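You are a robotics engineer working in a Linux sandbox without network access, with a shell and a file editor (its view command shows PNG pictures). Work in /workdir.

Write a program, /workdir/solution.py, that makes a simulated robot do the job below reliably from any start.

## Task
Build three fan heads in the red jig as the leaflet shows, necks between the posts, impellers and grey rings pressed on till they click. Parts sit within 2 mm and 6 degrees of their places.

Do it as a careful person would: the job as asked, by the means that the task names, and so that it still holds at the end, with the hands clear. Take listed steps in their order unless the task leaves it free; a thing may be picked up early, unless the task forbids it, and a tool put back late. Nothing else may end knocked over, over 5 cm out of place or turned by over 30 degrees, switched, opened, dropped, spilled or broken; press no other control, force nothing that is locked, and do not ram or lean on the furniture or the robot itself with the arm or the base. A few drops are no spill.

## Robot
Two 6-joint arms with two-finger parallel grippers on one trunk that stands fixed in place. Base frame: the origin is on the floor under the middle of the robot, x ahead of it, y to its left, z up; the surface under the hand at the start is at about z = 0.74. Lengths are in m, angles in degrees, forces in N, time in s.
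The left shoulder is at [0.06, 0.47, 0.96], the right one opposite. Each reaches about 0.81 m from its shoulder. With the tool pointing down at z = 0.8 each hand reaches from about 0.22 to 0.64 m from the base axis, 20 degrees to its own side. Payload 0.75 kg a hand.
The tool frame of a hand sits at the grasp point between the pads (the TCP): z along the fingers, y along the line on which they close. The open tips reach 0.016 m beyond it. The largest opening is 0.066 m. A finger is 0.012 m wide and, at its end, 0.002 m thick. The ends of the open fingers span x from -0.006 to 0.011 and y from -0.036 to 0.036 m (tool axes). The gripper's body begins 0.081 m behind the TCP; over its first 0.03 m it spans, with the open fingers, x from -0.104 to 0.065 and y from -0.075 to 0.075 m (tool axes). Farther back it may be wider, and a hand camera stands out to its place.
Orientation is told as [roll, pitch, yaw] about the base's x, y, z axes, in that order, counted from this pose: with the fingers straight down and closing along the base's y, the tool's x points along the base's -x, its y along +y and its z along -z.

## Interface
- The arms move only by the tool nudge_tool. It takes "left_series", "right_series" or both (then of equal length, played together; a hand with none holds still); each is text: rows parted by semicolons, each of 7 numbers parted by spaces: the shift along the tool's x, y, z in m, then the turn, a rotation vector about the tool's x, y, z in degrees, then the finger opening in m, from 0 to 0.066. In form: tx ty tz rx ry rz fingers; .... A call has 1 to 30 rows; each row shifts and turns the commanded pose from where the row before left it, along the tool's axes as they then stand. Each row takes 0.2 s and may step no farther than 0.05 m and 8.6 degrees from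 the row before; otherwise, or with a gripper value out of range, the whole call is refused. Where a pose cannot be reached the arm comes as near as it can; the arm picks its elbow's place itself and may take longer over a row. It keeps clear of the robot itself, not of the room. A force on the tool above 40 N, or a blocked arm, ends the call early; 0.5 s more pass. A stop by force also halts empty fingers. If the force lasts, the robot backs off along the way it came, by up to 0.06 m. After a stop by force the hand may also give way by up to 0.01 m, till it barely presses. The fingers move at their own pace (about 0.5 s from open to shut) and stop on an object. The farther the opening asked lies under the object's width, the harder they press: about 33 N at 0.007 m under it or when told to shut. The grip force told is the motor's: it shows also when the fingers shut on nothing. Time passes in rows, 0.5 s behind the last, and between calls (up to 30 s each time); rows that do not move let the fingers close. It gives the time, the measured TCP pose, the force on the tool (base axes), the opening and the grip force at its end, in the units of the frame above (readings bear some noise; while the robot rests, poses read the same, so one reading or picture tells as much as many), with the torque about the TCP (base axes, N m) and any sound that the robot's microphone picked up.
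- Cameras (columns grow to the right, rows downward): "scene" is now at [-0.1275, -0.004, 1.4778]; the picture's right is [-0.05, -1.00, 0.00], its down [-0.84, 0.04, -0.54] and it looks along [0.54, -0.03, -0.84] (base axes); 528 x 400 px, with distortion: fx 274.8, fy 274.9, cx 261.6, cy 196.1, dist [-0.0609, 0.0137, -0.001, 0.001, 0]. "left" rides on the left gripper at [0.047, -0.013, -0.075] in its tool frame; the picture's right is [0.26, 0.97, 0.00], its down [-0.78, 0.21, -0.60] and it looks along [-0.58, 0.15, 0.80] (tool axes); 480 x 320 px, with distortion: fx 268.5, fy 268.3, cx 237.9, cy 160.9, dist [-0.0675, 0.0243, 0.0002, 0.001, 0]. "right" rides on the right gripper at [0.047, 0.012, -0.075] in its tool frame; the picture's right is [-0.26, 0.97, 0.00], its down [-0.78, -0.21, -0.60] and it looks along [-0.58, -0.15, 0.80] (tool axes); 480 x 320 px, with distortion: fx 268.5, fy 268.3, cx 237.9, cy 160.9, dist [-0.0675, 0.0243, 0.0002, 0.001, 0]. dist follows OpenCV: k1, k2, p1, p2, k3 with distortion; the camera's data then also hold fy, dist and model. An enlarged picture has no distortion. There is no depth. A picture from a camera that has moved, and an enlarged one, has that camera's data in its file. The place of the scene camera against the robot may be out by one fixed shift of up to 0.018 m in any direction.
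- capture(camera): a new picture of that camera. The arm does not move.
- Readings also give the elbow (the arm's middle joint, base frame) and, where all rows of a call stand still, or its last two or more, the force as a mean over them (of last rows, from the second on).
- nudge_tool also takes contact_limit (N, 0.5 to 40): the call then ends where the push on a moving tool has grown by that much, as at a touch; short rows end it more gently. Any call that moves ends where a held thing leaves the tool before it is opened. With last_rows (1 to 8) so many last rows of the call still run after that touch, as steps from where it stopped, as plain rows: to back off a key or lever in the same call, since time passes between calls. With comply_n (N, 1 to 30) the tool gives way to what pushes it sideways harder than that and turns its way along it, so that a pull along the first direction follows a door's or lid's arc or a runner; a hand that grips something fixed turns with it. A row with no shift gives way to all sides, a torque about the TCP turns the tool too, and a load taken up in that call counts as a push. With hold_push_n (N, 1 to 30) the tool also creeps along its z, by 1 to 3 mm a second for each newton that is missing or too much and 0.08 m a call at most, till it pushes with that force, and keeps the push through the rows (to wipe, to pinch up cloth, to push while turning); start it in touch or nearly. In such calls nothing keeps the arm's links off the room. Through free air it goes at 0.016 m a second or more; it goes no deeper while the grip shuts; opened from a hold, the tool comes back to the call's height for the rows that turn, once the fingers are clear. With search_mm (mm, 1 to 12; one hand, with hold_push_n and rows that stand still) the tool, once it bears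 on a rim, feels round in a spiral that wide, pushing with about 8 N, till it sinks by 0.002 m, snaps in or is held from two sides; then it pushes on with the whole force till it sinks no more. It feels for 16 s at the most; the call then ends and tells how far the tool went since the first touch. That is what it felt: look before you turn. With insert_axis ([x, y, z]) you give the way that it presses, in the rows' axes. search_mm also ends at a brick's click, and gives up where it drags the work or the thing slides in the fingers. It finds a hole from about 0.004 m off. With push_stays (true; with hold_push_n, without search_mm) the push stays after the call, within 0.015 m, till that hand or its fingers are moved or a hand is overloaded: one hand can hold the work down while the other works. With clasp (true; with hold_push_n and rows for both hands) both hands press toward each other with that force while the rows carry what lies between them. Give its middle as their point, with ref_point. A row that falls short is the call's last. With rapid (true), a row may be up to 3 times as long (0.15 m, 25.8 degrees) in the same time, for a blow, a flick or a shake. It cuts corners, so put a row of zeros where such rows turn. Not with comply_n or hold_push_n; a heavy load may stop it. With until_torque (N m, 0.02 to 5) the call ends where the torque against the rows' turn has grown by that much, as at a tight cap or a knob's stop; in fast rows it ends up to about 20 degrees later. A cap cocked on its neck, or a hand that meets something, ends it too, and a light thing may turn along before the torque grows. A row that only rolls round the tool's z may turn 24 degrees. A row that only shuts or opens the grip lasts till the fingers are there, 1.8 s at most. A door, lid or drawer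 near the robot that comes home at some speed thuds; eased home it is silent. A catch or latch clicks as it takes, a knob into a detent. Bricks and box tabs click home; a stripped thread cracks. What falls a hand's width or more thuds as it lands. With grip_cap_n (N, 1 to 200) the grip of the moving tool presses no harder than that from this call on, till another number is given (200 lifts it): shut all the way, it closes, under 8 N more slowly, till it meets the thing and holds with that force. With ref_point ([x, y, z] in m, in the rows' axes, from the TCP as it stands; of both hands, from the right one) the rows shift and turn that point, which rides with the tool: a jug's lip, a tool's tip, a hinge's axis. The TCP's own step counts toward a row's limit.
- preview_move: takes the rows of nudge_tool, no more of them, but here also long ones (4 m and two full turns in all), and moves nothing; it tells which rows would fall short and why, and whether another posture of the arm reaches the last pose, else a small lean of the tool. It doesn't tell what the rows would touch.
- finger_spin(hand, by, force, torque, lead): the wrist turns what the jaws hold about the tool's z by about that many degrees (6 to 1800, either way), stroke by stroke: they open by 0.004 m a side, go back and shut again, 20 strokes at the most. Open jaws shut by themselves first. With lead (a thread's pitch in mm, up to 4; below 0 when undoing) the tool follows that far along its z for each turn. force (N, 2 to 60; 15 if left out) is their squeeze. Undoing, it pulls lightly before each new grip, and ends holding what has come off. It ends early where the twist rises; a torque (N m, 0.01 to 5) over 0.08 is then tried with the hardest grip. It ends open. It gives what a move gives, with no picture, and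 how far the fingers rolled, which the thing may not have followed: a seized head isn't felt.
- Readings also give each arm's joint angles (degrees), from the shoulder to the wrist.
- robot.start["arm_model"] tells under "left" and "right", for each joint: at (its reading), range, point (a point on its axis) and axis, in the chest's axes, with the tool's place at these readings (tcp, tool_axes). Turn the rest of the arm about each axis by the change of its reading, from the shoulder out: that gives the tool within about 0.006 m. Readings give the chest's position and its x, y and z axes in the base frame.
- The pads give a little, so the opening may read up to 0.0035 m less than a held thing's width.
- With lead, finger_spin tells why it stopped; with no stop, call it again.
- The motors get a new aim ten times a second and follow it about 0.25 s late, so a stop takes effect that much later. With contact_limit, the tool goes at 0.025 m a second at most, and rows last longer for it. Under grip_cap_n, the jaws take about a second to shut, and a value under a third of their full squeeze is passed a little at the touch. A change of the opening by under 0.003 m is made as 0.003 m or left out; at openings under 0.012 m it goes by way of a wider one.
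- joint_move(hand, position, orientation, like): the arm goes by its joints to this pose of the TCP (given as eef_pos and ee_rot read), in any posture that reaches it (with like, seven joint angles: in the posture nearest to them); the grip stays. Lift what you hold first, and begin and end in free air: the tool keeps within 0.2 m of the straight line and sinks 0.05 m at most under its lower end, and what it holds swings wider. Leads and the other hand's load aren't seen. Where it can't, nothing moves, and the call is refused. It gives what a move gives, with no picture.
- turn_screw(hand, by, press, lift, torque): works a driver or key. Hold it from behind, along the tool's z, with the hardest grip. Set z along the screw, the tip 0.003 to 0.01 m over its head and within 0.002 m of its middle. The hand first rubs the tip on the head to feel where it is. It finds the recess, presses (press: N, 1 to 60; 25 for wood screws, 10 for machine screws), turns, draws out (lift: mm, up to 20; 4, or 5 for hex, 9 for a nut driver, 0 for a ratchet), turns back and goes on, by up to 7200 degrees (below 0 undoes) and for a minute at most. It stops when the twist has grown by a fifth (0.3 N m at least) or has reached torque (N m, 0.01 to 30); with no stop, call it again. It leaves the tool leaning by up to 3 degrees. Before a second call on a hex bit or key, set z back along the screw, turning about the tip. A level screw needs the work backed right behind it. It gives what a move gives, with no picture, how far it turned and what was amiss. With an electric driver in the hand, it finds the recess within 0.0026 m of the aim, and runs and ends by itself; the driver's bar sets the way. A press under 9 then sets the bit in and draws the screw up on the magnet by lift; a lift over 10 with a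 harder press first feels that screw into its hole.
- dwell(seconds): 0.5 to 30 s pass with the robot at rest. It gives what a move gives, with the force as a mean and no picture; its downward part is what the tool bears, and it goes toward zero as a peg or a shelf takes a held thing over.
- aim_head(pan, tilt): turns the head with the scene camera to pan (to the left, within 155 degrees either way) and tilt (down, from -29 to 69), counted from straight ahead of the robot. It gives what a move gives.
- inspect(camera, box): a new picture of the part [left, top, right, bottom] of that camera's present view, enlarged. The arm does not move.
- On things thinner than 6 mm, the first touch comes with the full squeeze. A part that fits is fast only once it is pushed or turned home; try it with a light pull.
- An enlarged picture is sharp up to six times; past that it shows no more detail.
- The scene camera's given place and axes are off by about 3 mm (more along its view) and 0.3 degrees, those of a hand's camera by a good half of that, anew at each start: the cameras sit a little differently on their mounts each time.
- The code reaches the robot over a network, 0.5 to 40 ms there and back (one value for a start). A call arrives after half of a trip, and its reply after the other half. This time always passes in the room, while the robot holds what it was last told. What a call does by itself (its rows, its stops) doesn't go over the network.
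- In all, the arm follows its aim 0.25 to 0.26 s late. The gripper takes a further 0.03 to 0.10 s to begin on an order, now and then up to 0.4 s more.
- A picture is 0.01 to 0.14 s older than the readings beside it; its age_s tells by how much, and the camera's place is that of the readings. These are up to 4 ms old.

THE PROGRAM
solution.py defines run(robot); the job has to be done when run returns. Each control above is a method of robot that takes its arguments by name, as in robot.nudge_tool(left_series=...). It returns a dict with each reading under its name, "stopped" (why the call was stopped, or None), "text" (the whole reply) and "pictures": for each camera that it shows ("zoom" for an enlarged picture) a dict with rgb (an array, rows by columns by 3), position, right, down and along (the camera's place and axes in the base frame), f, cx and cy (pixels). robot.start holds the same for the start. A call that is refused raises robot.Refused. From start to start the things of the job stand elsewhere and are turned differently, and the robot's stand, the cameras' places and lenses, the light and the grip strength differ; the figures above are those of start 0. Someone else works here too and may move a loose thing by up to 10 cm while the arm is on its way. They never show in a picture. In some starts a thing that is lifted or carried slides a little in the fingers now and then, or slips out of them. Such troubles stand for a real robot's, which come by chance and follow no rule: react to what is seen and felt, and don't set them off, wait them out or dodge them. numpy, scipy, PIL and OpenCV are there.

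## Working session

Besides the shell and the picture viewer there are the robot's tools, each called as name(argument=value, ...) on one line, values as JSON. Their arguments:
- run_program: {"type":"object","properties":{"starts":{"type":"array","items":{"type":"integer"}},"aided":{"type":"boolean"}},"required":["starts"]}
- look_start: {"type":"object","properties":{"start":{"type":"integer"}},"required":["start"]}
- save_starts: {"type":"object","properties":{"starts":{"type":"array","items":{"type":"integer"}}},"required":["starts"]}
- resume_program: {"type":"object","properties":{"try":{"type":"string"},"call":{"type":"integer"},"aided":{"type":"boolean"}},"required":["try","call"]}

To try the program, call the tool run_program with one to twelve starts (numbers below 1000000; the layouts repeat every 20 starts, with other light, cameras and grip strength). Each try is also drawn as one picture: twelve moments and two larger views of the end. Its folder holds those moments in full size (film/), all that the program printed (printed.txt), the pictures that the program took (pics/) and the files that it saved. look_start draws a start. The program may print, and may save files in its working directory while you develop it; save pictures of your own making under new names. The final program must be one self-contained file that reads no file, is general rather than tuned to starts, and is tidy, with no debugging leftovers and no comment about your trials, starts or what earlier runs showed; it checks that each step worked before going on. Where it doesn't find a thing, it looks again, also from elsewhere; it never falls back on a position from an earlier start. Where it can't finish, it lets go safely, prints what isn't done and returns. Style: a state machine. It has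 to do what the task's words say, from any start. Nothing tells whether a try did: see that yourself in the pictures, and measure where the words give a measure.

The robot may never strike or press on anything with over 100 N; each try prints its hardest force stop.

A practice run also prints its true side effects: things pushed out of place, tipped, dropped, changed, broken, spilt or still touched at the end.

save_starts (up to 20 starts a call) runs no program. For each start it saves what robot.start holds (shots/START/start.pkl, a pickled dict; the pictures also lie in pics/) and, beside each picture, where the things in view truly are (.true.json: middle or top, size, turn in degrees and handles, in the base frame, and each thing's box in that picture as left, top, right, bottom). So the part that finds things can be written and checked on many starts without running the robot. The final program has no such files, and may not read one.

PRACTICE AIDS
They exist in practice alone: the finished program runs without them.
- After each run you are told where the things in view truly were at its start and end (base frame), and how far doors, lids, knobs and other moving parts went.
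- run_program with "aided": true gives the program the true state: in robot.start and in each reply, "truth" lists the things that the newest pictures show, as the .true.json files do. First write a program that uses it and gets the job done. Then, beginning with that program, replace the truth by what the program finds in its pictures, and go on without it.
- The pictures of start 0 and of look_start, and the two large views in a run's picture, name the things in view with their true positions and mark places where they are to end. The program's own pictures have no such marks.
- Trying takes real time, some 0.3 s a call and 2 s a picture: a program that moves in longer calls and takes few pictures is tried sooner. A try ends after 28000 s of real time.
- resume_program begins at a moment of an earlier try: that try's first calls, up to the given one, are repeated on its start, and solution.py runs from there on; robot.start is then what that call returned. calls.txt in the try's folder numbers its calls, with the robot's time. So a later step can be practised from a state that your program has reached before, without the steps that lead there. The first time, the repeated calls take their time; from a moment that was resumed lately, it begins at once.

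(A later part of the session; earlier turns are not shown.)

```bash
cd /workdir; cat src/b_shapes.py; cat src/f_plan.py
```

```text
# ---------------------------------------------------------------- the things
# The world's origin is the middle seat of the jig, on the plate; x runs away from the posts.
# A part's origin is the middle of its foot.

JIG_HEIGHT = 750.0
MAT, TRAY, POST_HEIGHT = -9.7, -6.2, 36.5
SEATS = [Pose((0, y, 0)) for y in (95, 0, -95)]
ROOM = [box((-900, 900), (-900, -640), (MAT, 900)), box((230, 900), (-220, 220), (MAT, 300))]  # side wall, leaflet


def jig_shape():
    solids, edges = [box((-61.85, 45.15), (-145.1, 145.1), (MAT, 0))], []
    corners = np.array([(45.15, -145.1, 0), (45.15, 145.1, 0), (-61.85, 145.1, 0), (-61.85, -145.1, 0)])
    for a, b in zip(corners, np.roll(corners, -1, axis=0)):
        edges += [line(a, b, RED, 4, wall=-1, least=0.02), line(a - 8.3 * UP, b - 8.3 * UP, RED, 4, wall=1)]
    edges += [circle(5.0, 1.4, -RED, (x, y)) for x in (34.2, -47.8) for y in (-47.55, 47.55)]
    for seat in SEATS:
        y = seat.p[1]
        edges += [circle(33.5, 3.95, BRIGHT, (0, y), wall=1, least=0.25)[::2],
                  circle(29.15, 3.0, -BRIGHT, (0, y), wall=-1, least=0.25)[::2]]
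        solids += [box((-52, -36), (y + side * 9.5, y + side * 15.5), (0, POST_HEIGHT)) for side in (-1, 1)]
    return Shape(solids, edges)


def blade_edges(pose=Pose()):
    u = np.linspace(0.1, 0.9, 8)
    bow = u * (1 - u)
    lower = 8 + 13 * u, -54.9 + 8.3 * u - 14.4 * bow, 2.5 - 0.3 * u
    rim = 21 - 0.2 * u + 6.5 * bow, -46.6 * (1 - u), 2.3 + 9.3 * u
    upper = 20.8 - 12.8 * u, -19.7 * u - 15.5 * bow, 11.6 - 0.4 * u
    return [curve(pose @ np.c_[r * np.cos(np.radians(a + turn)), r * np.sin(np.radians(a + turn)), z],
                  -BRIGHT * pose.R[2, 2], least=least)
            for turn in np.arange(7) * 360 / 7 for (r, a, z), least in ((lower, 0.85), (rim, 0.1), (upper, 0.85))]


def finger_edge(side, opening, back, front, outer):
    """A point of a finger's front or rear edge, inside or outside, that far back from its tip."""
    x = 8.3 + 0.19 * back if front else -1.4 - 0.36 * back
    y = min(2.7 + 0.48 * back, 27.5) if outer else 0.1 * back
    return np.array([x, side * (opening / 2 + y), 16 - back])


def gripper_shape(opening):
    solids, edges = [], []
    for side in (-1, 1):
        corners = [finger_edge(side, opening, back, front, outer)
                   for back in (0, 52, 70) for front in (0, 1) for outer in (0, 1)]
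        bulge = [finger_edge(side, opening, back, 1, outer) + (10, 0, 0) for back in (62, 80) for outer in (0, 1)]
        solids += [Hull(corners), Hull(corners[4:] + bulge)]
        for a, b, spacing in (((0, 1, 1), (30, 1, 1), 1.5), ((0, 0, 0), (0, 1, 0), 1), ((45, 0, 0), (0, 0, 0), 2)):
            edges.append(line(finger_edge(side, opening, *a), finger_edge(side, opening, *b),
                              side * BRIGHT, spacing, least=-1))
    return Shape(solids, edges)


def gripper_skin(opening):
    """Points on those faces of the gripper that can meet something."""
    points = [np.linspace(finger_edge(side, opening, back, 0, outer), finger_edge(side, opening, back, 1, outer), 5)
              for side in (-1, 1) for outer in (0, 1) for back in np.arange(0, 8.1, 0.6) ** 2]
    points += [np.linspace((x, -y, z), (x, y, z), y // 3)
               for x, y, z in ((-104, 22, -94), (-114, 22, -120), (-85, 22, -100), (-25, 75, -73), (-45, 15, -85))]
    return np.vstack(points)


class Kind:
    """One kind of part.

    grip: radius and height at which the fingertips take it.  seated: the height of its foot in the
    finished head.  mouth: the height of its foot where it begins to engage; entry: where it begins to
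    pass close by other parts.  period: the angle after which it looks the same, 0 if it is round.
    keyed: if its turn matters, how far the hand's heading may be from its x axis.
    """

    def __init__(self, name, solids, edges, grip, seated=0, mouth=0, entry=0, period=0, keyed=0, clicks=False):
        self.name, self.shape, self.clicks = name, Shape(solids, edges), clicks
        self.period, self.keyed, (self.grip_radius, self.grip_height) = 360 if keyed else period, keyed, grip
        self.proper, self.overturned = self, []
        self.seated, self.mouth, self.entry = seated, mouth, max(mouth, entry)
        self.leeway = np.clip((mouth - seated) / 2, 2.2, 3.2)
        self.radius = max(solid.outer for solid in solids if isinstance(solid, Tube))
        self.outline = np.vstack([self.shape.edges[::3, POINT], self.shape.edges[::3, POINT] * (1, 1, 0)])
        self.height = self.outline[:, 2].max()
        self.opening, self.standoff = min(66.0, 2 * self.grip_radius + 10), self.height - self.grip_height + 9
        self.upright = [rotation(z=yaw) for yaw in np.arange(0, period or 1, 13)]
        self.aslant = [pose.R for turn in self.upright for pose in self.tilted(Pose(R=turn), 26)]

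    def turned(self, pose, most=180):
        """The pose in all the turns that look different, up to so many degrees either way."""
        most, step = min(most, self.period / 2), 2.5 if self.keyed else 6.5
        return [pose @ Pose(R=rotation(z=yaw)) for yaw in np.arange(-most, most, step)]

    def tilted(self, pose, *tilts):
        """The pose tilted about the part's middle, in all directions."""
        return [pose @ Pose().swung(UP * self.height / 2, rotation(*rotation(z=way) @ (tilt, 0, 0)))
                for tilt in tilts for way in range(0, 360, 45)]


class Overturned(Kind):
    """A kind of part as it may lie after a fall.  flip: the part's own axes, in those of the way it lies."""

    def __init__(self, proper, flip, edges, grip, **symmetry):
        super().__init__(proper.name, proper.shape.solids, edges, grip, **symmetry)
        self.proper, self.flip, self.shape.solids_frame, self.aslant = proper, flip, flip, []


def upside_down(height):
    return Pose(height * UP, rotation(x=180))


def flanks(radius, height, first, last):
    """The outline of a cylinder that lies along x, as it is seen from above."""
    return [line((first, -radius, height), (last, -radius, height), BRIGHT, 0.7),
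            line((last, radius, height), (first, radius, height), BRIGHT, 0.7)]


JIG = jig_shape()
GRILLE = Kind("rear grille", [Tube(23.4, 28, 0, 12), Tube(23.4, 25.1, 12, 17), Tube(9.2, 12, 0, 11.3)],
              [circle(28.05, 11.9, BRIGHT), circle(25.2, 17, BRIGHT), circle(23.45, 17, -BRIGHT),
               circle(12, 11.9, BRIGHT), circle(9.2, 11.3, -BRIGHT)],
              grip=(28, 8.5), seated=0, mouth=4)
MOTOR = Kind("motor", [Tube(0, 9, 0, 19.4), Tube(0, 1.5, 20, 28)],
             [circle(8.55, 20, ANY), circle(3.6, 21, -BLUE)[::2], circle(1.2, 27.5, ANY)[::2],
              circle(9, 3.5, BRIGHT, wall=1, least=0.2), circle(9, 0.7, -BRIGHT, wall=1, least=0.2)],
             grip=(9, 16.3), seated=3, mouth=12)
IMPELLER = Kind("impeller", [Tube(0, 7.9, 0, 15), Tube(0, 22, 0, 1.7)], [circle(7.9, 15.5, ANY)] + blade_edges(),
                grip=(8, 12.6), seated=24.3, mouth=32, period=360 / 7, clicks=True)
BARREL_END = [circle(28.6, 36, BRIGHT), circle(25.55, 35.6, -BRIGHT),
              line((-28, 8.75, 26), (-44, 8.75, 26), BRIGHT, 1), line((-44, -8.75, 26), (-28, -8.75, 26), BRIGHT, 1)]
BARREL = Kind("barrel", [Tube(23.35, 28.5, 29.5, 31), Tube(25.55, 28.5, 0, 35.6), box((-50.5, -28), (-9, 9), (10, 26))],
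              BARREL_END + [circle(23.35, 30.9, -BRIGHT), circle(25.55, 0.4, -BRIGHT)[::2]],
              grip=(28.5, 27), seated=12, mouth=17, entry=41, keyed=58)
CARRIER = Kind("circuit board carrier", [Tube(23.15, 25, 0, 7.9), Tube(0, 16.5, 0, 15.2)],
               [circle(25.1, 8.5, BRIGHT), circle(23.3, 8.5, -BRIGHT), circle(16.6, 16.5, BRIGHT),
                circle(15.2, 16.5, -BRIGHT)],
               grip=(16.5, 13), seated=43, mouth=48)
RING = Kind("grey ring", [Tube(21.85, 28.45, 5.2, 11.4), Tube(25.5, 28.45, 0, 11.8)],
            [circle(28.45, 12, BRIGHT), circle(21.85, 11.4, -BRIGHT), circle(21.85, 5.2, ANY)[::2]],
            grip=(28.4, 7.5), seated=48, mouth=51, clicks=True)
LEAFLET_ORDER = (GRILLE, MOTOR, IMPELLER, BARREL, CARRIER, RING)
SITS_ON = {MOTOR: GRILLE, IMPELLER: MOTOR, BARREL: GRILLE, CARRIER: BARREL, RING: BARREL}

GRILLE.overturned = [Overturned(GRILLE, upside_down(17), [circle(28.05, 17, BRIGHT)], (28, 11.5))]
MOTOR_LYING = Pose((-6, 0, 9), rotation(y=90))
MOTOR.overturned = [Overturned(MOTOR, MOTOR_LYING, [
    *flanks(9, 9.5, -2, 13), *flanks(1.5, 9, 15.5, 21.5),
    carried(np.vstack([circle(9, 3.5, BRIGHT, wall=1), circle(8.8, 20, -BRIGHT, wall=1)]), MOTOR_LYING)],
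    (9, 7.5), period=360, keyed=5)]
BARREL_LYING = Pose((-4.5, 0, 28.5), rotation(y=90) @ rotation(z=113.6))
IMPELLER.overturned = [Overturned(IMPELLER, upside_down(15.5), blade_edges(upside_down(15.5)), (22, 6.5), period=360 / 7)]
BARREL.overturned = [Overturned(BARREL, upside_down(36), BARREL_END + [circle(23.4, 6.5, -BRIGHT)], (28.5, 27), keyed=58),
                     Overturned(BARREL, BARREL_LYING, [*flanks(28, 34, -4, 31), carried(np.vstack([
                         circle(28.5, 0, BRIGHT, wall=1, least=0.2), circle(28.5, 36, -BRIGHT, wall=1, least=0.2)]), BARREL_LYING)],
                         (28.5, 27), period=360, keyed=5)]
CARRIER.overturned = [Overturned(CARRIER, upside_down(16.5), [circle(25.1, 16.5, BRIGHT), circle(23.3, 16.5, -BRIGHT)], (25, 11.5))]
RING.overturned = [Overturned(RING, upside_down(12), [circle(28.45, 12, BRIGHT), circle(25.5, 12, -BRIGHT),
                                                      circle(21.85, 6.8, -BRIGHT)], (28.4, 7.5))]

# The motor's details, which show only in an enlarged picture, about the middle of its brass boss.
BOSS_TOP = Pose((0, 0, 21.2))
MOTOR_FACE = Shape([], [circle(8.4, -1.2, ANY), circle(3.6, 0, -BLUE)])
SHAFT = Shape([], [circle(1.5, 0, ANY, wall=1, least=0), circle(1.5, 7, ANY, wall=-1, least=0), circle(0.7, 7.8, ANY)[::2]])
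MOTOR_END = Shape([], [MOTOR_FACE.edges, SHAFT.edges])


# ---------------------------------------------------------------- planning

GRIP_POINT = np.array([1.0, 0.0, 15.0])
TILTS, HEADINGS = (21, 26, 30, 33, 36, 39, 42, 45), np.arange(-180, 180, 4)
MEETING_PLACE, MEETING_TILT = (400, 0, 900), 90  # in the robot's base frame
ALOFT = 100  # a part is this high only at a meeting of the hands


def holding(kind, pose, heading, tilt):
    """The tool's pose when it holds a part that stands there.  A keyed part's headings count from its own x."""
    R = pose.R @ leaning(heading - (0 if kind.keyed else pose.yaw), tilt)
    return Pose(pose @ (0, 0, kind.grip_height) - R @ GRIP_POINT, R)


def offers(arm, tool, top):
    """Whether the hand holds a part out, with its top toward the other arm, and leaves that one the room above."""
    ahead, left, up = tool.R[:, 2]
    return arm.side * top[1] < 0 and arm.side * left < -0.3 and ahead > -0.6 * up


def holds(arm, kind, pose, things):
    """Tables by tilt and heading: how awkward it is for the arm to hold a part there, and its wrist's roll."""
    skin = np.vstack([gripper_skin(kind.opening), gripper_skin(2 * kind.grip_radius)])
    costs, rolls = np.full((len(TILTS), len(HEADINGS)), np.inf), np.zeros((len(TILTS), len(HEADINGS)))
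    for i, j in np.ndindex(costs.shape):
        tool = holding(kind, pose, HEADINGS[j], TILTS[i])
        if kind is not kind.proper and pose.p[2] > ALOFT and not offers(arm, tool, (pose @ kind.flip).R[:, 2]):
            continue
        if not (arm.reaches(tool) and arm.reaches(Pose((*tool.p[:2], 115), tool.R))):
            continue
        q = arm.joints_for(tool)
        cost = abs(TILTS[i] - 30) / 6 + ((abs(q[5]) - 145) / 50) ** 2
        cost += max(0, q[1] - 63) ** 2 / 8 + max(0, 55 - q[2]) ** 2 / 150 + max(0, abs(q[3]) - 120) / 10
        points = tool @ skin
        margins = 0.1 * np.linalg.norm(points - tool @ GRIP_POINT, axis=1).clip(10, 120)
        gaps = [shape.distance(where, points) for shape, where in things] + [points[:, 2] - min(pose.p[2], TRAY)]
        room = (gaps / margins).min()
        if room > 0.2:
            costs[i, j], rolls[i, j] = cost + 3 / room, q[5]
    return np.array([costs, rolls])


class Carry:
    """How one arm takes a part to a goal: its seat, a place where it is taken up anew, or the other hand."""

    def __init__(self, arm, part, goal, seat, starts, ends):
        self.arm, self.part, self.kind, self.goal, self.seat = arm, part, part.kind, goal, seat
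        swings = np.abs(starts[1][:, :, None] - ends[1][:, None])
        costs = starts[0][:, :, None] + ends[0][:, None] + np.maximum(0, swings - 100) / 12
        if part.kind.keyed:
            costs += np.where(np.diag(np.abs(np.abs(HEADINGS) - 90) > 90 - part.kind.keyed), 0, np.inf)
        i, j, k = np.unravel_index(costs.argmin(), costs.shape)
        self.cost, self.tilt, self.first_heading, self.last_heading = costs[i, j, k], TILTS[i], HEADINGS[j], HEADINGS[k]
        self.origin, self.failures = (part.pose, part.seat, self.first_heading), 0

    @property
    def first_tool(self):
        return holding(self.kind, self.part.pose, self.first_heading, self.tilt)

    @property
    def last_tool(self):
        return holding(self.kind, self.goal, self.last_heading, self.tilt)

    @property
    def aloft(self):
        """Whether the goal is a meeting with the other hand."""
        return self.goal.p[2] > ALOFT

    def turn_back(self):
        """Makes the place that the part came from the goal."""
        self.goal, self.seat, self.last_heading = self.origin


def meetings(bench, kind):
    """Poses for an overturned part, between the arms, at which its top faces one of them."""
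    return [bench.base @ Pose(MEETING_PLACE, rotation(x=side * MEETING_TILT) @ rotation(z=roll)) @ kind.flip.inverse()
            for side in (-1, 1) for roll in (range(0, 360, 45) if kind.keyed else [0])]


def plan_carry(bench, arms, part, seat, giver=()):
    """The best next carry to bring a part to a seat, or None.  giver: the shapes of a hand that holds it now."""
    def ways(pose, *obstacles):
        return [holds(arm, kind, pose, [*bench.things(pose.p, part, 210), *obstacles]) for arm in arms]

    def cheapest(starts, goals):
        return min((Carry(arm, part, goal, seat, *pair) for goal, seat, ends in goals
                    for arm, *pair in zip(arms, starts, ends)), key=lambda carry: carry.cost)

    kind = part.kind
    goals = [(SEATS[seat].raised(kind.seated), seat)] if kind is kind.proper else [(pose, None) for pose in meetings(bench, kind)]
    goals = [(goal, seat, ways(goal)) for goal, seat in goals]
    starts = ways(part.pose, *giver)
    best = cheapest(starts, goals)
    best.cost += np.inf if giver else 0
    for count, spot in enumerate(bench.free_spots(part)):
        if best.cost < (16 if count else 8) or np.isinf([start[0] for start in starts]).all():
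            break
        straight = ways(spot)
        for yaw in range(-96, 97, 12) if kind.keyed else [0]:
            middles = np.roll(straight, -yaw // 4, axis=-1)
            carry = cheapest(starts, [(Pose(spot.p, rotation(z=yaw)), None, middles)])
            carry.cost += 3 + cheapest(middles, goals).cost
            best = min(best, carry, key=lambda carry: carry.cost)
    return best if np.isfinite(best.cost) else None
```

```bash
cd /workdir; cat src/d_arm.py; cat dev/lg.sh; cat dev/x5.py
```

```text
# ---------------------------------------------------------------- the arms

FINGERS_DOWN = np.diag([-1.0, 1.0, -1.0])
GRIPPER_CORNERS = [(x, side * y, z) for side in (-1, 1) for x, y, z in (
    (-114, 22, -120), (-104, 22, -94), (-25, 75, -73), (60, 25, -70), (0, 36, 16), (50, 40, -200), (-50, 40, -200))]
STAND_FRONT, STAND_TOP = 215.0, 900.0  # the gripper keeps ahead of or above the robot's stand
JOINT_ENDS = np.array([175, 69.8, 178, 175, 126, 175])  # of the commands; the shoulder sags a little beyond
STIFFNESS = np.array([1.35, 4.5, 4.0, 1.06, 1.45, 0.6])  # N m to a degree


class Stopped(Exception):
    """The robot ended a move early."""


def leaning(heading, tilt):
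    """Tool axes with the fingers pointing down and toward the heading, the camera on top."""
    return rotation(z=heading) @ rotation(y=-tilt) @ FINGERS_DOWN @ rotation(z=180)


class Arm:
    """One arm: where its tool truly is, and how to get it elsewhere on soft, sticky joints."""

    def __init__(self, robot, name):
        self.robot, self.name = robot, name
        self.side = 1 if name == "left" else -1
        self.shoulder = np.array([60.0, 470.0 * self.side, 960.0])
        place = np.array([47.0, -12.45 * self.side, -75.0])
        along = unit(np.array([0, 0, -9.6]) - place)
        right = unit(np.cross(along, UP))
        self.mount = Pose(place, np.c_[right, np.cross(along, right), along])
        self.base, self.offsets, self.drift = Pose(), np.zeros(6), Pose()
        self.home = self.backward(Pose((300, 470 * self.side, 1000), leaning(30 * self.side, 10)))
        self.trim, self.clicks, self.yaw_slack = np.zeros(6), 0, 2.0
        self.read(dict(robot.start, stopped=None, text=""))
        self.command, self.opening, self.in_step = self.joints.copy(), 66.0, False

    # -- kinematics

    def forward(self, q):
        upper = rotation(z=q[0]) @ rotation(y=q[1])
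        fore = upper @ rotation(y=q[2])
        R = fore @ rotation(z=q[3]) @ rotation(y=q[4]) @ rotation(z=q[5])
        return Pose(self.shoulder + upper @ (60, 0, 300) + fore @ (0, 0, 300) + R @ (0, 0, 199.8), R)

    def backward(self, pose):
        wrist = pose @ (0, 0, -199.8) - self.shoulder
        upper, crook = np.hypot(60, 300), np.arctan2(60, 300)
        bend = np.arccos(np.clip((wrist @ wrist - upper ** 2 - 300 ** 2) / (2 * upper * 300), -1, 1))
        lift = np.arctan2(np.hypot(*wrist[:2]), wrist[2]) - np.arctan2(300 * np.sin(bend), upper + 300 * np.cos(bend))
        q = np.degrees([np.arctan2(wrist[1], wrist[0]), lift - crook, bend + crook])
        M = (rotation(z=q[0]) @ rotation(y=q[1] + q[2])).T @ pose.R
        return np.r_[q, np.degrees([np.arctan2(M[1, 2], M[0, 2]), np.arccos(np.clip(M[2, 2], -1, 1)),
                                    np.arctan2(M[2, 1], -M[2, 0])])]

    def tool_at(self, q):
        return self.drift @ self.base @ self.forward(q + self.offsets)

    def joints_for(self, tool):
        return self.backward((self.drift @ self.base).inverse() @ tool) - self.offsets

    @property
    def tool(self):
        return self.tool_at(self.joints)

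    @property
    def empty(self):
        return self.opening > 0 or self.width < 1

    def jacobian(self, frame):
        """How a frame that rides on the tool shifts and turns with each joint."""
        here = self.tool @ frame
        return np.transpose([here.step_to(self.tool_at(self.joints + step) @ frame) for step in 0.01 * np.eye(6)]) / 0.01

    def reaches(self, tool):
        """Whether the arm can take that pose, clear of its stand and of the room."""
        q = self.joints_for(tool)
        if not (q[1] < JOINT_ENDS[1] + 1.5 and 28 < q[2] < 155 and 10 < q[4] < 120 and np.abs(q[3:]).max() < 170):
            return False
        corners = tool @ GRIPPER_CORNERS
        x, _, z = (self.base.inverse() @ corners).T
        return ((x > STAND_FRONT) | (z > STAND_TOP)).all() and all(solid.distance(corners).min() > 22 for solid in ROOM)

    def bearing(self, point):
        """The heading from the shoulder to a point."""
        x, y, _ = point - self.base @ self.shoulder
        return np.degrees(np.arctan2(y, x))

    def calibrate(self, sightings):
        """Fits the base's place and the joints' zeros to pairs of joint readings and true camera poses."""
        base = self.base

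        def misses(x):
            self.base, self.offsets = base.moved(x[:6]), x[6:]
            return np.concatenate([x / [20, 20, 2, 0.1, 0.1, 0.5, 1, 1, 1, 1.5, 1.5, 1.5]] + [
                camera.step_to(self.tool_at(q) @ self.mount) / [0.4, 0.4, 0.4, 0.12, 0.12, 0.12] for q, camera in sightings])

        self.drift = Pose()
        misses(least_squares(misses, np.r_[np.zeros(6), self.offsets], loss="soft_l1", f_scale=2).x)

    # -- talking to the robot

    def picture(self):
        return Picture(self.robot.capture(camera=self.name)["pictures"][self.name], self.tool @ self.mount)

    def read(self, reply):
        R = Rotation.from_euler("xyz", reply[self.name + "_ee_rot"], degrees=True).as_matrix() @ FINGERS_DOWN
        self.joints = self.backward(Pose(1000 * np.array(reply[self.name + "_eef_pos"]), R))
        self.width = 1000 * reply[self.name + "_width"]
        self.force = np.array(reply.get(self.name + "_mean force", reply[self.name + "_wrist_force"]))
        self.clicks += str(reply.get("heard")).count("snap")
        if reply["stopped"] or "out of reach" in reply["text"]:
            self.command, self.trim, self.in_step = self.joints.copy(), np.zeros(6), False
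            raise Stopped(reply["stopped"] or "a pose was out of reach")

    def jump(self, q):
        """Commands the joints outright, which also puts our record of the command in step with the robot's."""
        pose = self.forward(q)
        angles = Rotation.from_matrix(pose.R @ FINGERS_DOWN).as_euler("xyz", degrees=True)
        like = [-self.side * q[0], q[1], 0.0, q[2], -self.side * q[3], q[4], -self.side * q[5]]
        self.read(self.robot.joint_move(hand=self.name, position=(pose.p / 1000).tolist(),
                                        orientation=angles.tolist(), like=[float(angle) for angle in like]))
        self.command, self.in_step = q.copy(), True

    def rows(self, commands):
        """The steps between successive joint commands, each in the tool's axes."""
        poses = [self.forward(q) for q in commands]
        return np.array([Pose().step_to(before.inverse() @ after) for before, after in zip(poses, poses[1:])])

    def drive(self, *path, opening=None, rest=0):
        """Commands the joints along straight legs, then rests for some rows."""
        self.opening = self.opening if opening is None else opening
        commands = [self.command]
        for goal in path:
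            goal = np.minimum(goal, JOINT_ENDS)
            steps = self.rows(np.linspace(commands[-1], goal, 9))
            count = 8 * np.linalg.norm(steps.reshape(-1, 2, 3), axis=2) / (45, 8)
            commands += list(np.linspace(commands[-1], goal, int(count.max()) + 2)[1:])
        commands += commands[-1:] * rest
        rows = self.rows(commands)
        for first in range(0, len(rows), 30):
            series = "; ".join(" ".join("%.7f" % v for v in (*row[:3] / 1000, *row[3:], self.opening / 1000))
                               for row in rows[first:first + 30])
            self.read(self.robot.nudge_tool(**{self.name + "_series": series}))
            self.command = commands[min(first + 30, len(rows))]

    # -- moving in spite of sag and friction

    def lag(self, q, change):
        """How far the joints come to rest from their command, having moved by that change."""
        load = np.linalg.norm((self.forward(q).p - self.shoulder)[:2]) / 620
        sag = np.array([0, 1.3 * load, 0.6, 0, 0.1, 0])
        play = np.array([0.25, 0.8 * load, 0.38, 0.12, 0.15, 0.3])
        return sag - play * np.clip(change / [0.08, 0.1, 0.15, 0.15, 0.15, 0.2], -1, 1)

    def follow(self, path, **options):
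        """Moves the joints through the readings."""
        self.drive(*[q - self.lag(q, q - before) + self.trim for before, q in zip([self.joints, *path], path)], **options)

    def go(self, *tools, **options):
        """Moves the tool through poses close by."""
        self.follow([self.joints_for(tool) for tool in tools], **options)

    def route(self, goal, rise, stride):
        """Readings along the straight way to a goal, in an arch that lifts each pose by at least rise(pose)."""
        start, end = (tool.raised(rise(tool)) for tool in (self.tool, goal))
        first, last = self.joints_for(start), self.joints_for(end)
        count = int(max(np.abs(last - first).max() / 7.5, np.linalg.norm(end.p - start.p) / stride)) + 2
        path, places = np.linspace(first, last, count), np.linspace(start.p, end.p, count)
        heights = maximum_filter1d([p[2] + rise(Pose(p, self.tool_at(q).R)) for q, p in zip(path, places)], 3)
        places[:, 2] = np.minimum(np.maximum.accumulate(heights), np.maximum.accumulate(heights[::-1])[::-1])
        for q, place in zip(path, places):
            q[:3] = least_squares(lambda big: self.tool_at(np.r_[big, q[3:]]).p - place, q[:3], max_nfev=8).x
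        return [first, *path, last, self.joints_for(goal)]

    def error(self, frame, goal):
        return (self.tool @ frame).step_to(goal)

    def step(self, frame, goal, push=0.0, **options):
        """One short move of a frame that rides on the tool, sparing the joints that would stick; push bears down."""
        slopes, weights = self.jacobian(frame), 1 / np.array([0.3, 0.3, 1, 0.5, 0.5, self.yaw_slack])
        matrix = np.vstack([slopes * weights[:, None], np.diag([1, 1, 1, 1, 1, 0.3])])
        wanted = np.r_[self.error(frame, goal) * weights, np.zeros(6)]
        change = np.linalg.lstsq(matrix, wanted, rcond=None)[0]
        if -0.7 < change[1] < 0:
            matrix[7, 1] = 1e3
            change = np.linalg.lstsq(matrix, wanted, rcond=None)[0]
        q = self.joints + change
        bend = -push * np.degrees(slopes[2] / 1000) / STIFFNESS
        self.drive(q - self.lag(q, change + bend) + self.trim + bend, **options)
        return q - self.joints

    def steer(self, frame, goal, across, along, tries=6, way=UP):
        """Steps through free air till the frame is within those distances of the goal, across and along the way."""
        for attempt in range(tries + 1):
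            shift, turn = self.error(frame, goal).reshape(2, 3)
            if np.linalg.norm(np.cross(shift, way)) < across and abs(shift @ way) < along and abs(turn @ way) < 3.5 * self.yaw_slack:
                return True
            if attempt < tries:
                self.trim = np.clip(self.trim + 0.3 * self.step(frame, goal).clip(-0.3, 0.3), -0.8, 0.8)
        return False
#!/bin/sh
# lg.sh RUN FROM TO : log lines without the jig fits
awk -v a=$2 -v b=$3 '$1>=a && $1<=b' /workdir/runs/$1/log.txt | grep -v "fit jig\|stops so far" | cut -c1-${4:-150}
def traced(name):
    f = getattr(Job, name)
    def g(s, *a, **k):
        NOW['state'] = name; c = s.carry
        if name in ('approach', 'take_over'): x = (s.arm.name, s.part.kind.name, s.part.pose.p, 'lie%d' % (1 + s.part.kind.proper.overturned.index(s.part.kind) if s.part.kind in s.part.kind.proper.overturned else 0), 'seat', c.seat, 't%d h%d/%d c%.0f' % (c.tilt, c.first_heading, c.last_heading, c.cost))
        elif name == 'lift': x = ('w', s.arm.width, 'e', s.arm.error(FINGERTIPS, c.first_tool @ FINGERTIPS))
        elif name == 'lower': x = (s.arm.error(s.held, s.target.raised(s.part.kind.mouth)),)
        else: x = ()
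        say(name.upper(), *x); p = s.part
        r = f(s, *a, **k)
        if name == 'verify' and p.seat is not None: say('   SEATED', p.kind.name, p.seat, p.done, p.pose.p - SEATS[p.seat].raised(p.kind.seated).p)
        if name == 'gauge' or name == 'search' and r.__name__ == 'gauge': say('   POSE', name, NAME(s.part.kind), s.part.pose.p, 'tilt %.0f yaw %.0f' % (s.part.pose.tilt, s.part.pose.yaw), s.part in s.bench.parts, s.part.seat, s.part.done)
        if name == 'survey': say('   FOUND', len(s.bench.parts), Counter(p.kind.name[-4:] for p in s.bench.parts if p.seat is None), [(k.name, p.round()) for k, p in s.lookouts[:2]])
        return r
    g.__name__ = name; setattr(Job, name, g)
for n in dir(Job):
    if n in 'begin calibrate survey look_again approach grasp lift transport put_down align lower press settle release verify lose_sight recover abandon inspect finish search gauge offer take_over withdraw'.split(): traced(n)
_sb = Job.setback
def _setback(s, what, state): say('### SETBACK', what); return _sb(s, '[%d] %s' % (NOW['n'], what), state)
Job.setback = _setback
_w = Job.watch
def _watch(s, *a, **k):
    h = s.held; r = _w(s, *a, **k); t = s.arm.tool
    say('    watch', r, 'slide', (t @ h).step_to(t @ s.held), *(('at', Pose(s.target.p + s.part.kind.seated * UP, s.target.R).step_to(s.part.pose), 'f', s.arm.force) if s.target and NOW['state'] not in ('lift', 'put_down', 'offer') else ()))
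    return r
Job.watch = _watch
_st = Arm.step
def _step(s, frame, goal, push=0.0, **k):
    r = _st(s, frame, goal, push, **k)
    if push: say('    push', push, 'f', s.force)
    return r
Arm.step = _step
_tri = triangulate
def triangulate(views, kind, guess):
    r = _tri(views, kind, guess); say('    triangulate', NAME(kind), len(views), r[0].p, 'tilt %.0f proof %.2f' % (r[0].tilt, r[1])); return r
def run(robot):
    t=time.time()
    try: Job(Logged(robot)).run()
    except Exception: traceback.print_exc(file=sys.stdout)
    save(); print('real %.0f cpu %.0f calls %d'%(time.time()-t,time.process_time(),NOW['n']))
```

```bash
cd /workdir; sh dev/lg.sh 033_start70 540 620 170
```

```text
 540  1018       fit motor 1.00/60 [ 0.5  2.7  0.  -0.6  0.6 -0.2]
 541  1018       fit boss 1.00/76 [ 0.1 -0.4  0.6  0.  -0.  -0. ]
 541  1018       fit boss 1.00/76 [ 0.  -1.2  4.1  0.  -0.  -0. ]
 541  1018       fit boss 1.00/76 [ 0.2  0.4 -2.9  0.  -0.  -0. ]
 541  1018       fit close-up 0.97/116 [-0.   0.  -0.2  0.8 -0.8 -0. ]
 541  1018       fit close-up 0.97/116 [-0.   0.  -0.2  0.8 -0.8 -0. ]
 541  1018    POSE gauge motor [-208.3   11.3   -8.4] tilt 0 yaw -157 True None False
 541  1018 SEARCH
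 541  1018 APPROACH right motor [-208.3   11.3   -8.4] lie0 seat 1 t30 h72/52 c3
 543  1022       fit motor 0.97/61 [ 0.5  1.9 -0.1 -0.   0.  -3. ]
 544  1022       fit boss 1.00/76 [-0.  -0.2 -0.7  0.   0.  -0. ]
 544  1022       fit boss 1.00/76 [ 0.3 -0.4  3.   0.   0.  -0. ]
 544  1022       fit boss 1.00/76 [-0.4  0.1 -4.3  0.   0.  -0. ]
 544  1022       fit close-up 1.00/116 [-0.   0.  -0.1  0.1 -0.  -0. ]
 544  1022       fit close-up 1.00/116 [-0.   0.  -0.1  0.1 -0.  -0. ]
 544  1022 GRASP
 546  1024       fit motor 0.94/64 [-0.5  0.  -0.3 -0.   0.   0. ]
 547  1024       fit boss 1.00/76 [ 0.  -0.2  0.3  0.   0.  -0. ]
 547  1024       fit boss 1.00/76 [ 0.4 -0.5  4.   0.   0.  -0. ]
 547  1024       fit boss 1.00/76 [-0.4  0.1 -3.5  0.   0.  -0. ]
 547  1024       fit close-up 0.99/116 [-0.   0.  -0.   0.1 -0.  -0. ]
 547  1024       fit close-up 0.99/116 [-0.   0.  -0.   0.1 -0.  -0. ]
 551  1028 LIFT w 16.5 e [ 0.7  0.1 -0.1  0.3 -0.   0.7]
 553  1029       fit motor 0.94/50 [-0.4  0.1 -0.1 -0.3 -0.7 -0. ]
 554  1029       fit boss 1.00/64 [ 0.  -0.1 -0.   0.   0.   0. ]
 554  1029       fit boss 1.00/64 [ 0.5 -0.5  3.8  0.   0.   0. ]
 554  1029       fit boss 1.00/65 [-0.4  0.2 -3.8  0.   0.  -0. ]
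 554  1029       fit close-up 0.99/104 [-0.   0.  -0.   0.1 -0.4  0. ]
 554  1029       fit close-up 0.99/104 [-0.   0.  -0.   0.1 -0.4  0. ]
 554  1029     watch True slide [-0.2  0.  -0.2 -0.2 -1.  -0. ]
 554  1029 TRANSPORT
 555  1033 ALIGN
 556  1033       fit motor 0.88/51 [ 0.   0.1 -0.2 -0.3  0.  -0. ]
 557  1033       fit boss 1.00/64 [ 0.  -0.2  0.2  0.   0.  -0. ]
 557  1033       fit boss 1.00/63 [ 0.4 -0.7  3.9  0.   0.  -0. ]
 557  1033       fit boss 1.00/65 [-0.4  0.3 -3.6  0.   0.  -0. ]
 557  1033       fit close-up 0.99/104 [-0.   0.  -0.   0.2 -0.  -0. ]
 557  1033       fit close-up 0.99/104 [-0.   0.  -0.   0.2 -0.  -0. ]
 557  1033     watch True slide [ 0.  -0.  -0.  -0.1 -0.  -0. ] at [-2.2 -2.4 23.  -0.4  0.3 -0. ] f [-10.7  -8.6   2.9]
 560  1035       fit motor 0.90/51 [ 0.   0.1 -0.2 -0.3  0.  -0. ]
 561  1035       fit boss 1.00/64 [-0.  -0.2  0.2  0.   0.   0. ]
 561  1035       fit boss 1.00/63 [ 0.3 -0.7  3.9  0.   0.   0. ]
 561  1035       fit boss 1.00/65 [-0.4  0.3 -3.5  0.  -0.   0. ]
 561  1035       fit close-up 1.00/104 [-0.   0.  -0.   0.3 -0.   0. ]
 561  1035       fit close-up 1.00/104 [-0.   0.  -0.   0.3 -0.   0. ]
 561  1035     watch True slide [-0.  0. -0.  0.  0. -0.] at [-0.4 -0.6 12.9  0.1  0.1 -0.3] f [-7.6 -6.8  2.6]
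 561  1035 LOWER [ 0.4  0.6 -3.9 -0.1 -0.1  0.3]
 562  1036     push 2 f [-5.4 -4.4  3.6]
 563  1036       fit motor 0.79/52 [ 0.   0.1 -0.1 -0.3  0.  -0. ]
 564  1036       fit boss 1.00/64 [-0.  -0.2  0.4  0.  -0.  -0. ]
 564  1036       fit boss 1.00/64 [ 0.4 -0.7  4.1  0.  -0.  -0. ]
 564  1036       fit boss 1.00/65 [-0.4  0.3 -3.3  0.  -0.  -0. ]
 564  1036       fit close-up 1.00/104 [-0.  -0.  -0.   1.1 -1.   0. ]
 564  1036       fit close-up 1.00/104 [-0.  -0.  -0.   1.1  1.5  0. ]
 564  1036     watch True slide [ 0.3  0.3  0.2  0.8 -0.9  0. ] at [-0.7 -1.5  2.6  0.5 -0.7 -0.1] f [-5.4 -4.4  3.6]
 564  1036 SETTLE
 565  1038     push 7 f [-8.  -9.4  9.5]
 566  1039     push 1 f [-7.3 -7.   5. ]
 566  1039 RELEASE
 569  1042 VERIFY
 570  1042       fit motor 0.94/65 [-0.3  0.2 -0.2 -0.1 -0.1 -0.1]
 571  1042       fit boss 1.00/76 [-0.1 -0.2  0.6  0.   0.   0. ]
 571  1042       fit boss 1.00/76 [ 0.2 -0.5  4.3  0.   0.   0. ]
 571  1042       fit boss 1.00/76 [-0.4  0.2 -3.1  0.   0.  -0. ]
 571  1042       fit close-up 0.97/116 [ 0.   0.  -0.   0.1  0.5  0. ]
 571  1042       fit close-up 0.97/116 [ 0.   0.  -0.   0.1  0.5  0. ]
 571  1042    SEATED motor 1 True [-0.4  0.   0. ]
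 571  1042 === OVERTURN impeller#0
 571  1042 APPROACH right impeller [  -4.1 -238.3   -5.6] lie0 seat None t30 h36/-48 c3
 573  1047       fit impeller 0.85/209 [ 1.1 -0.4  0.1  0.2  0.1  0.9]
 573  1047 GRASP
 575  1048       fit impeller 0.75/158 [-0.   0.1 -0.2  0.1  0.1  0. ]
 579  1052 LIFT w 14.5 e [-0.8 -1.2 -0.2 -0.  -0.3  0.6]
 581  1053       fit impeller 0.97/115 [-0.   0.4 -0.1  0.2  0.1 -0.2]
 581  1053     watch True slide [-0.   0.4 -0.1  0.2  0.1 -0.2]
 581  1053 TRANSPORT
 582  1058 OFFER
 583  1058       fit impeller 0.97/115 [ 0.   0.1  0.   0.1  0.  -0. ]
 583  1058     watch True slide [ 0.   0.1  0.   0.1  0.  -0. ]
 584  1061 TAKE_OVER left impeller [-154.5   10.   166.8] lie0 seat None t30 h48/-68 c10
 588  1082       fit impeller#0 0.00/0 [0. 0. 0. 0. 0. 0.]
 588  1082       fit impeller#0 0.00/0 [0. 0. 0. 0. 0. 0.]
 588  1082       fit impeller#0 0.00/0 [0. 0. 0. 0. 0. 0.]
 588  1082       fit impeller#0 0.00/0 [0. 0. 0. 0. 0. 0.]
 588  1082     blind
 590  1082       fit impeller#0 0.00/0 [0. 0. 0. 0. 0. 0.]
 590  1082       fit impeller#0 0.00/0 [0. 0. 0. 0. 0. 0.]
 590  1082     blind
 594  1086 WITHDRAW
 595  1092   !! nudge_tool None ['heard: thud']
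 597  1096   !! nudge_tool stopped in row 5 (left hand): the held thing left the tool; the commanded pose is now the measured one ['stopped in row 5 (left hand): the held
 597  1096 ### SETBACK a move was cut short: stopped in row 5 (left hand): the held thing left the tool; the commanded pose is now the measured one
 597  1096 RECOVER
 599  1097 WITHDRAW
 604  1119 LIFT w 0.0 e [-0.5 -0.  -0.2  0.1  0.3  0.1]
 606  1120       fit impeller#0 0.00/0 [0. 0. 0. 0. 0. 0.]
 606  1120       fit impeller#0 0.00/0 [0. 0. 0. 0. 0. 0.]
 606  1120       fit impeller#0 0.00/0 [0. 0. 0. 0. 0. 0.]
 606  1120       fit impeller#0 0.00/0 [0. 0. 0. 0. 0. 0.]
 606  1120     blind
 606  1120     watch False slide [0. 0. 0. 0. 0. 0.]
 606  1120 LOSE_SIGHT
 606  1120 ### SETBACK it slipped out of the fingers
 606  1120 RECOVER
 608  1124 SURVEY
```

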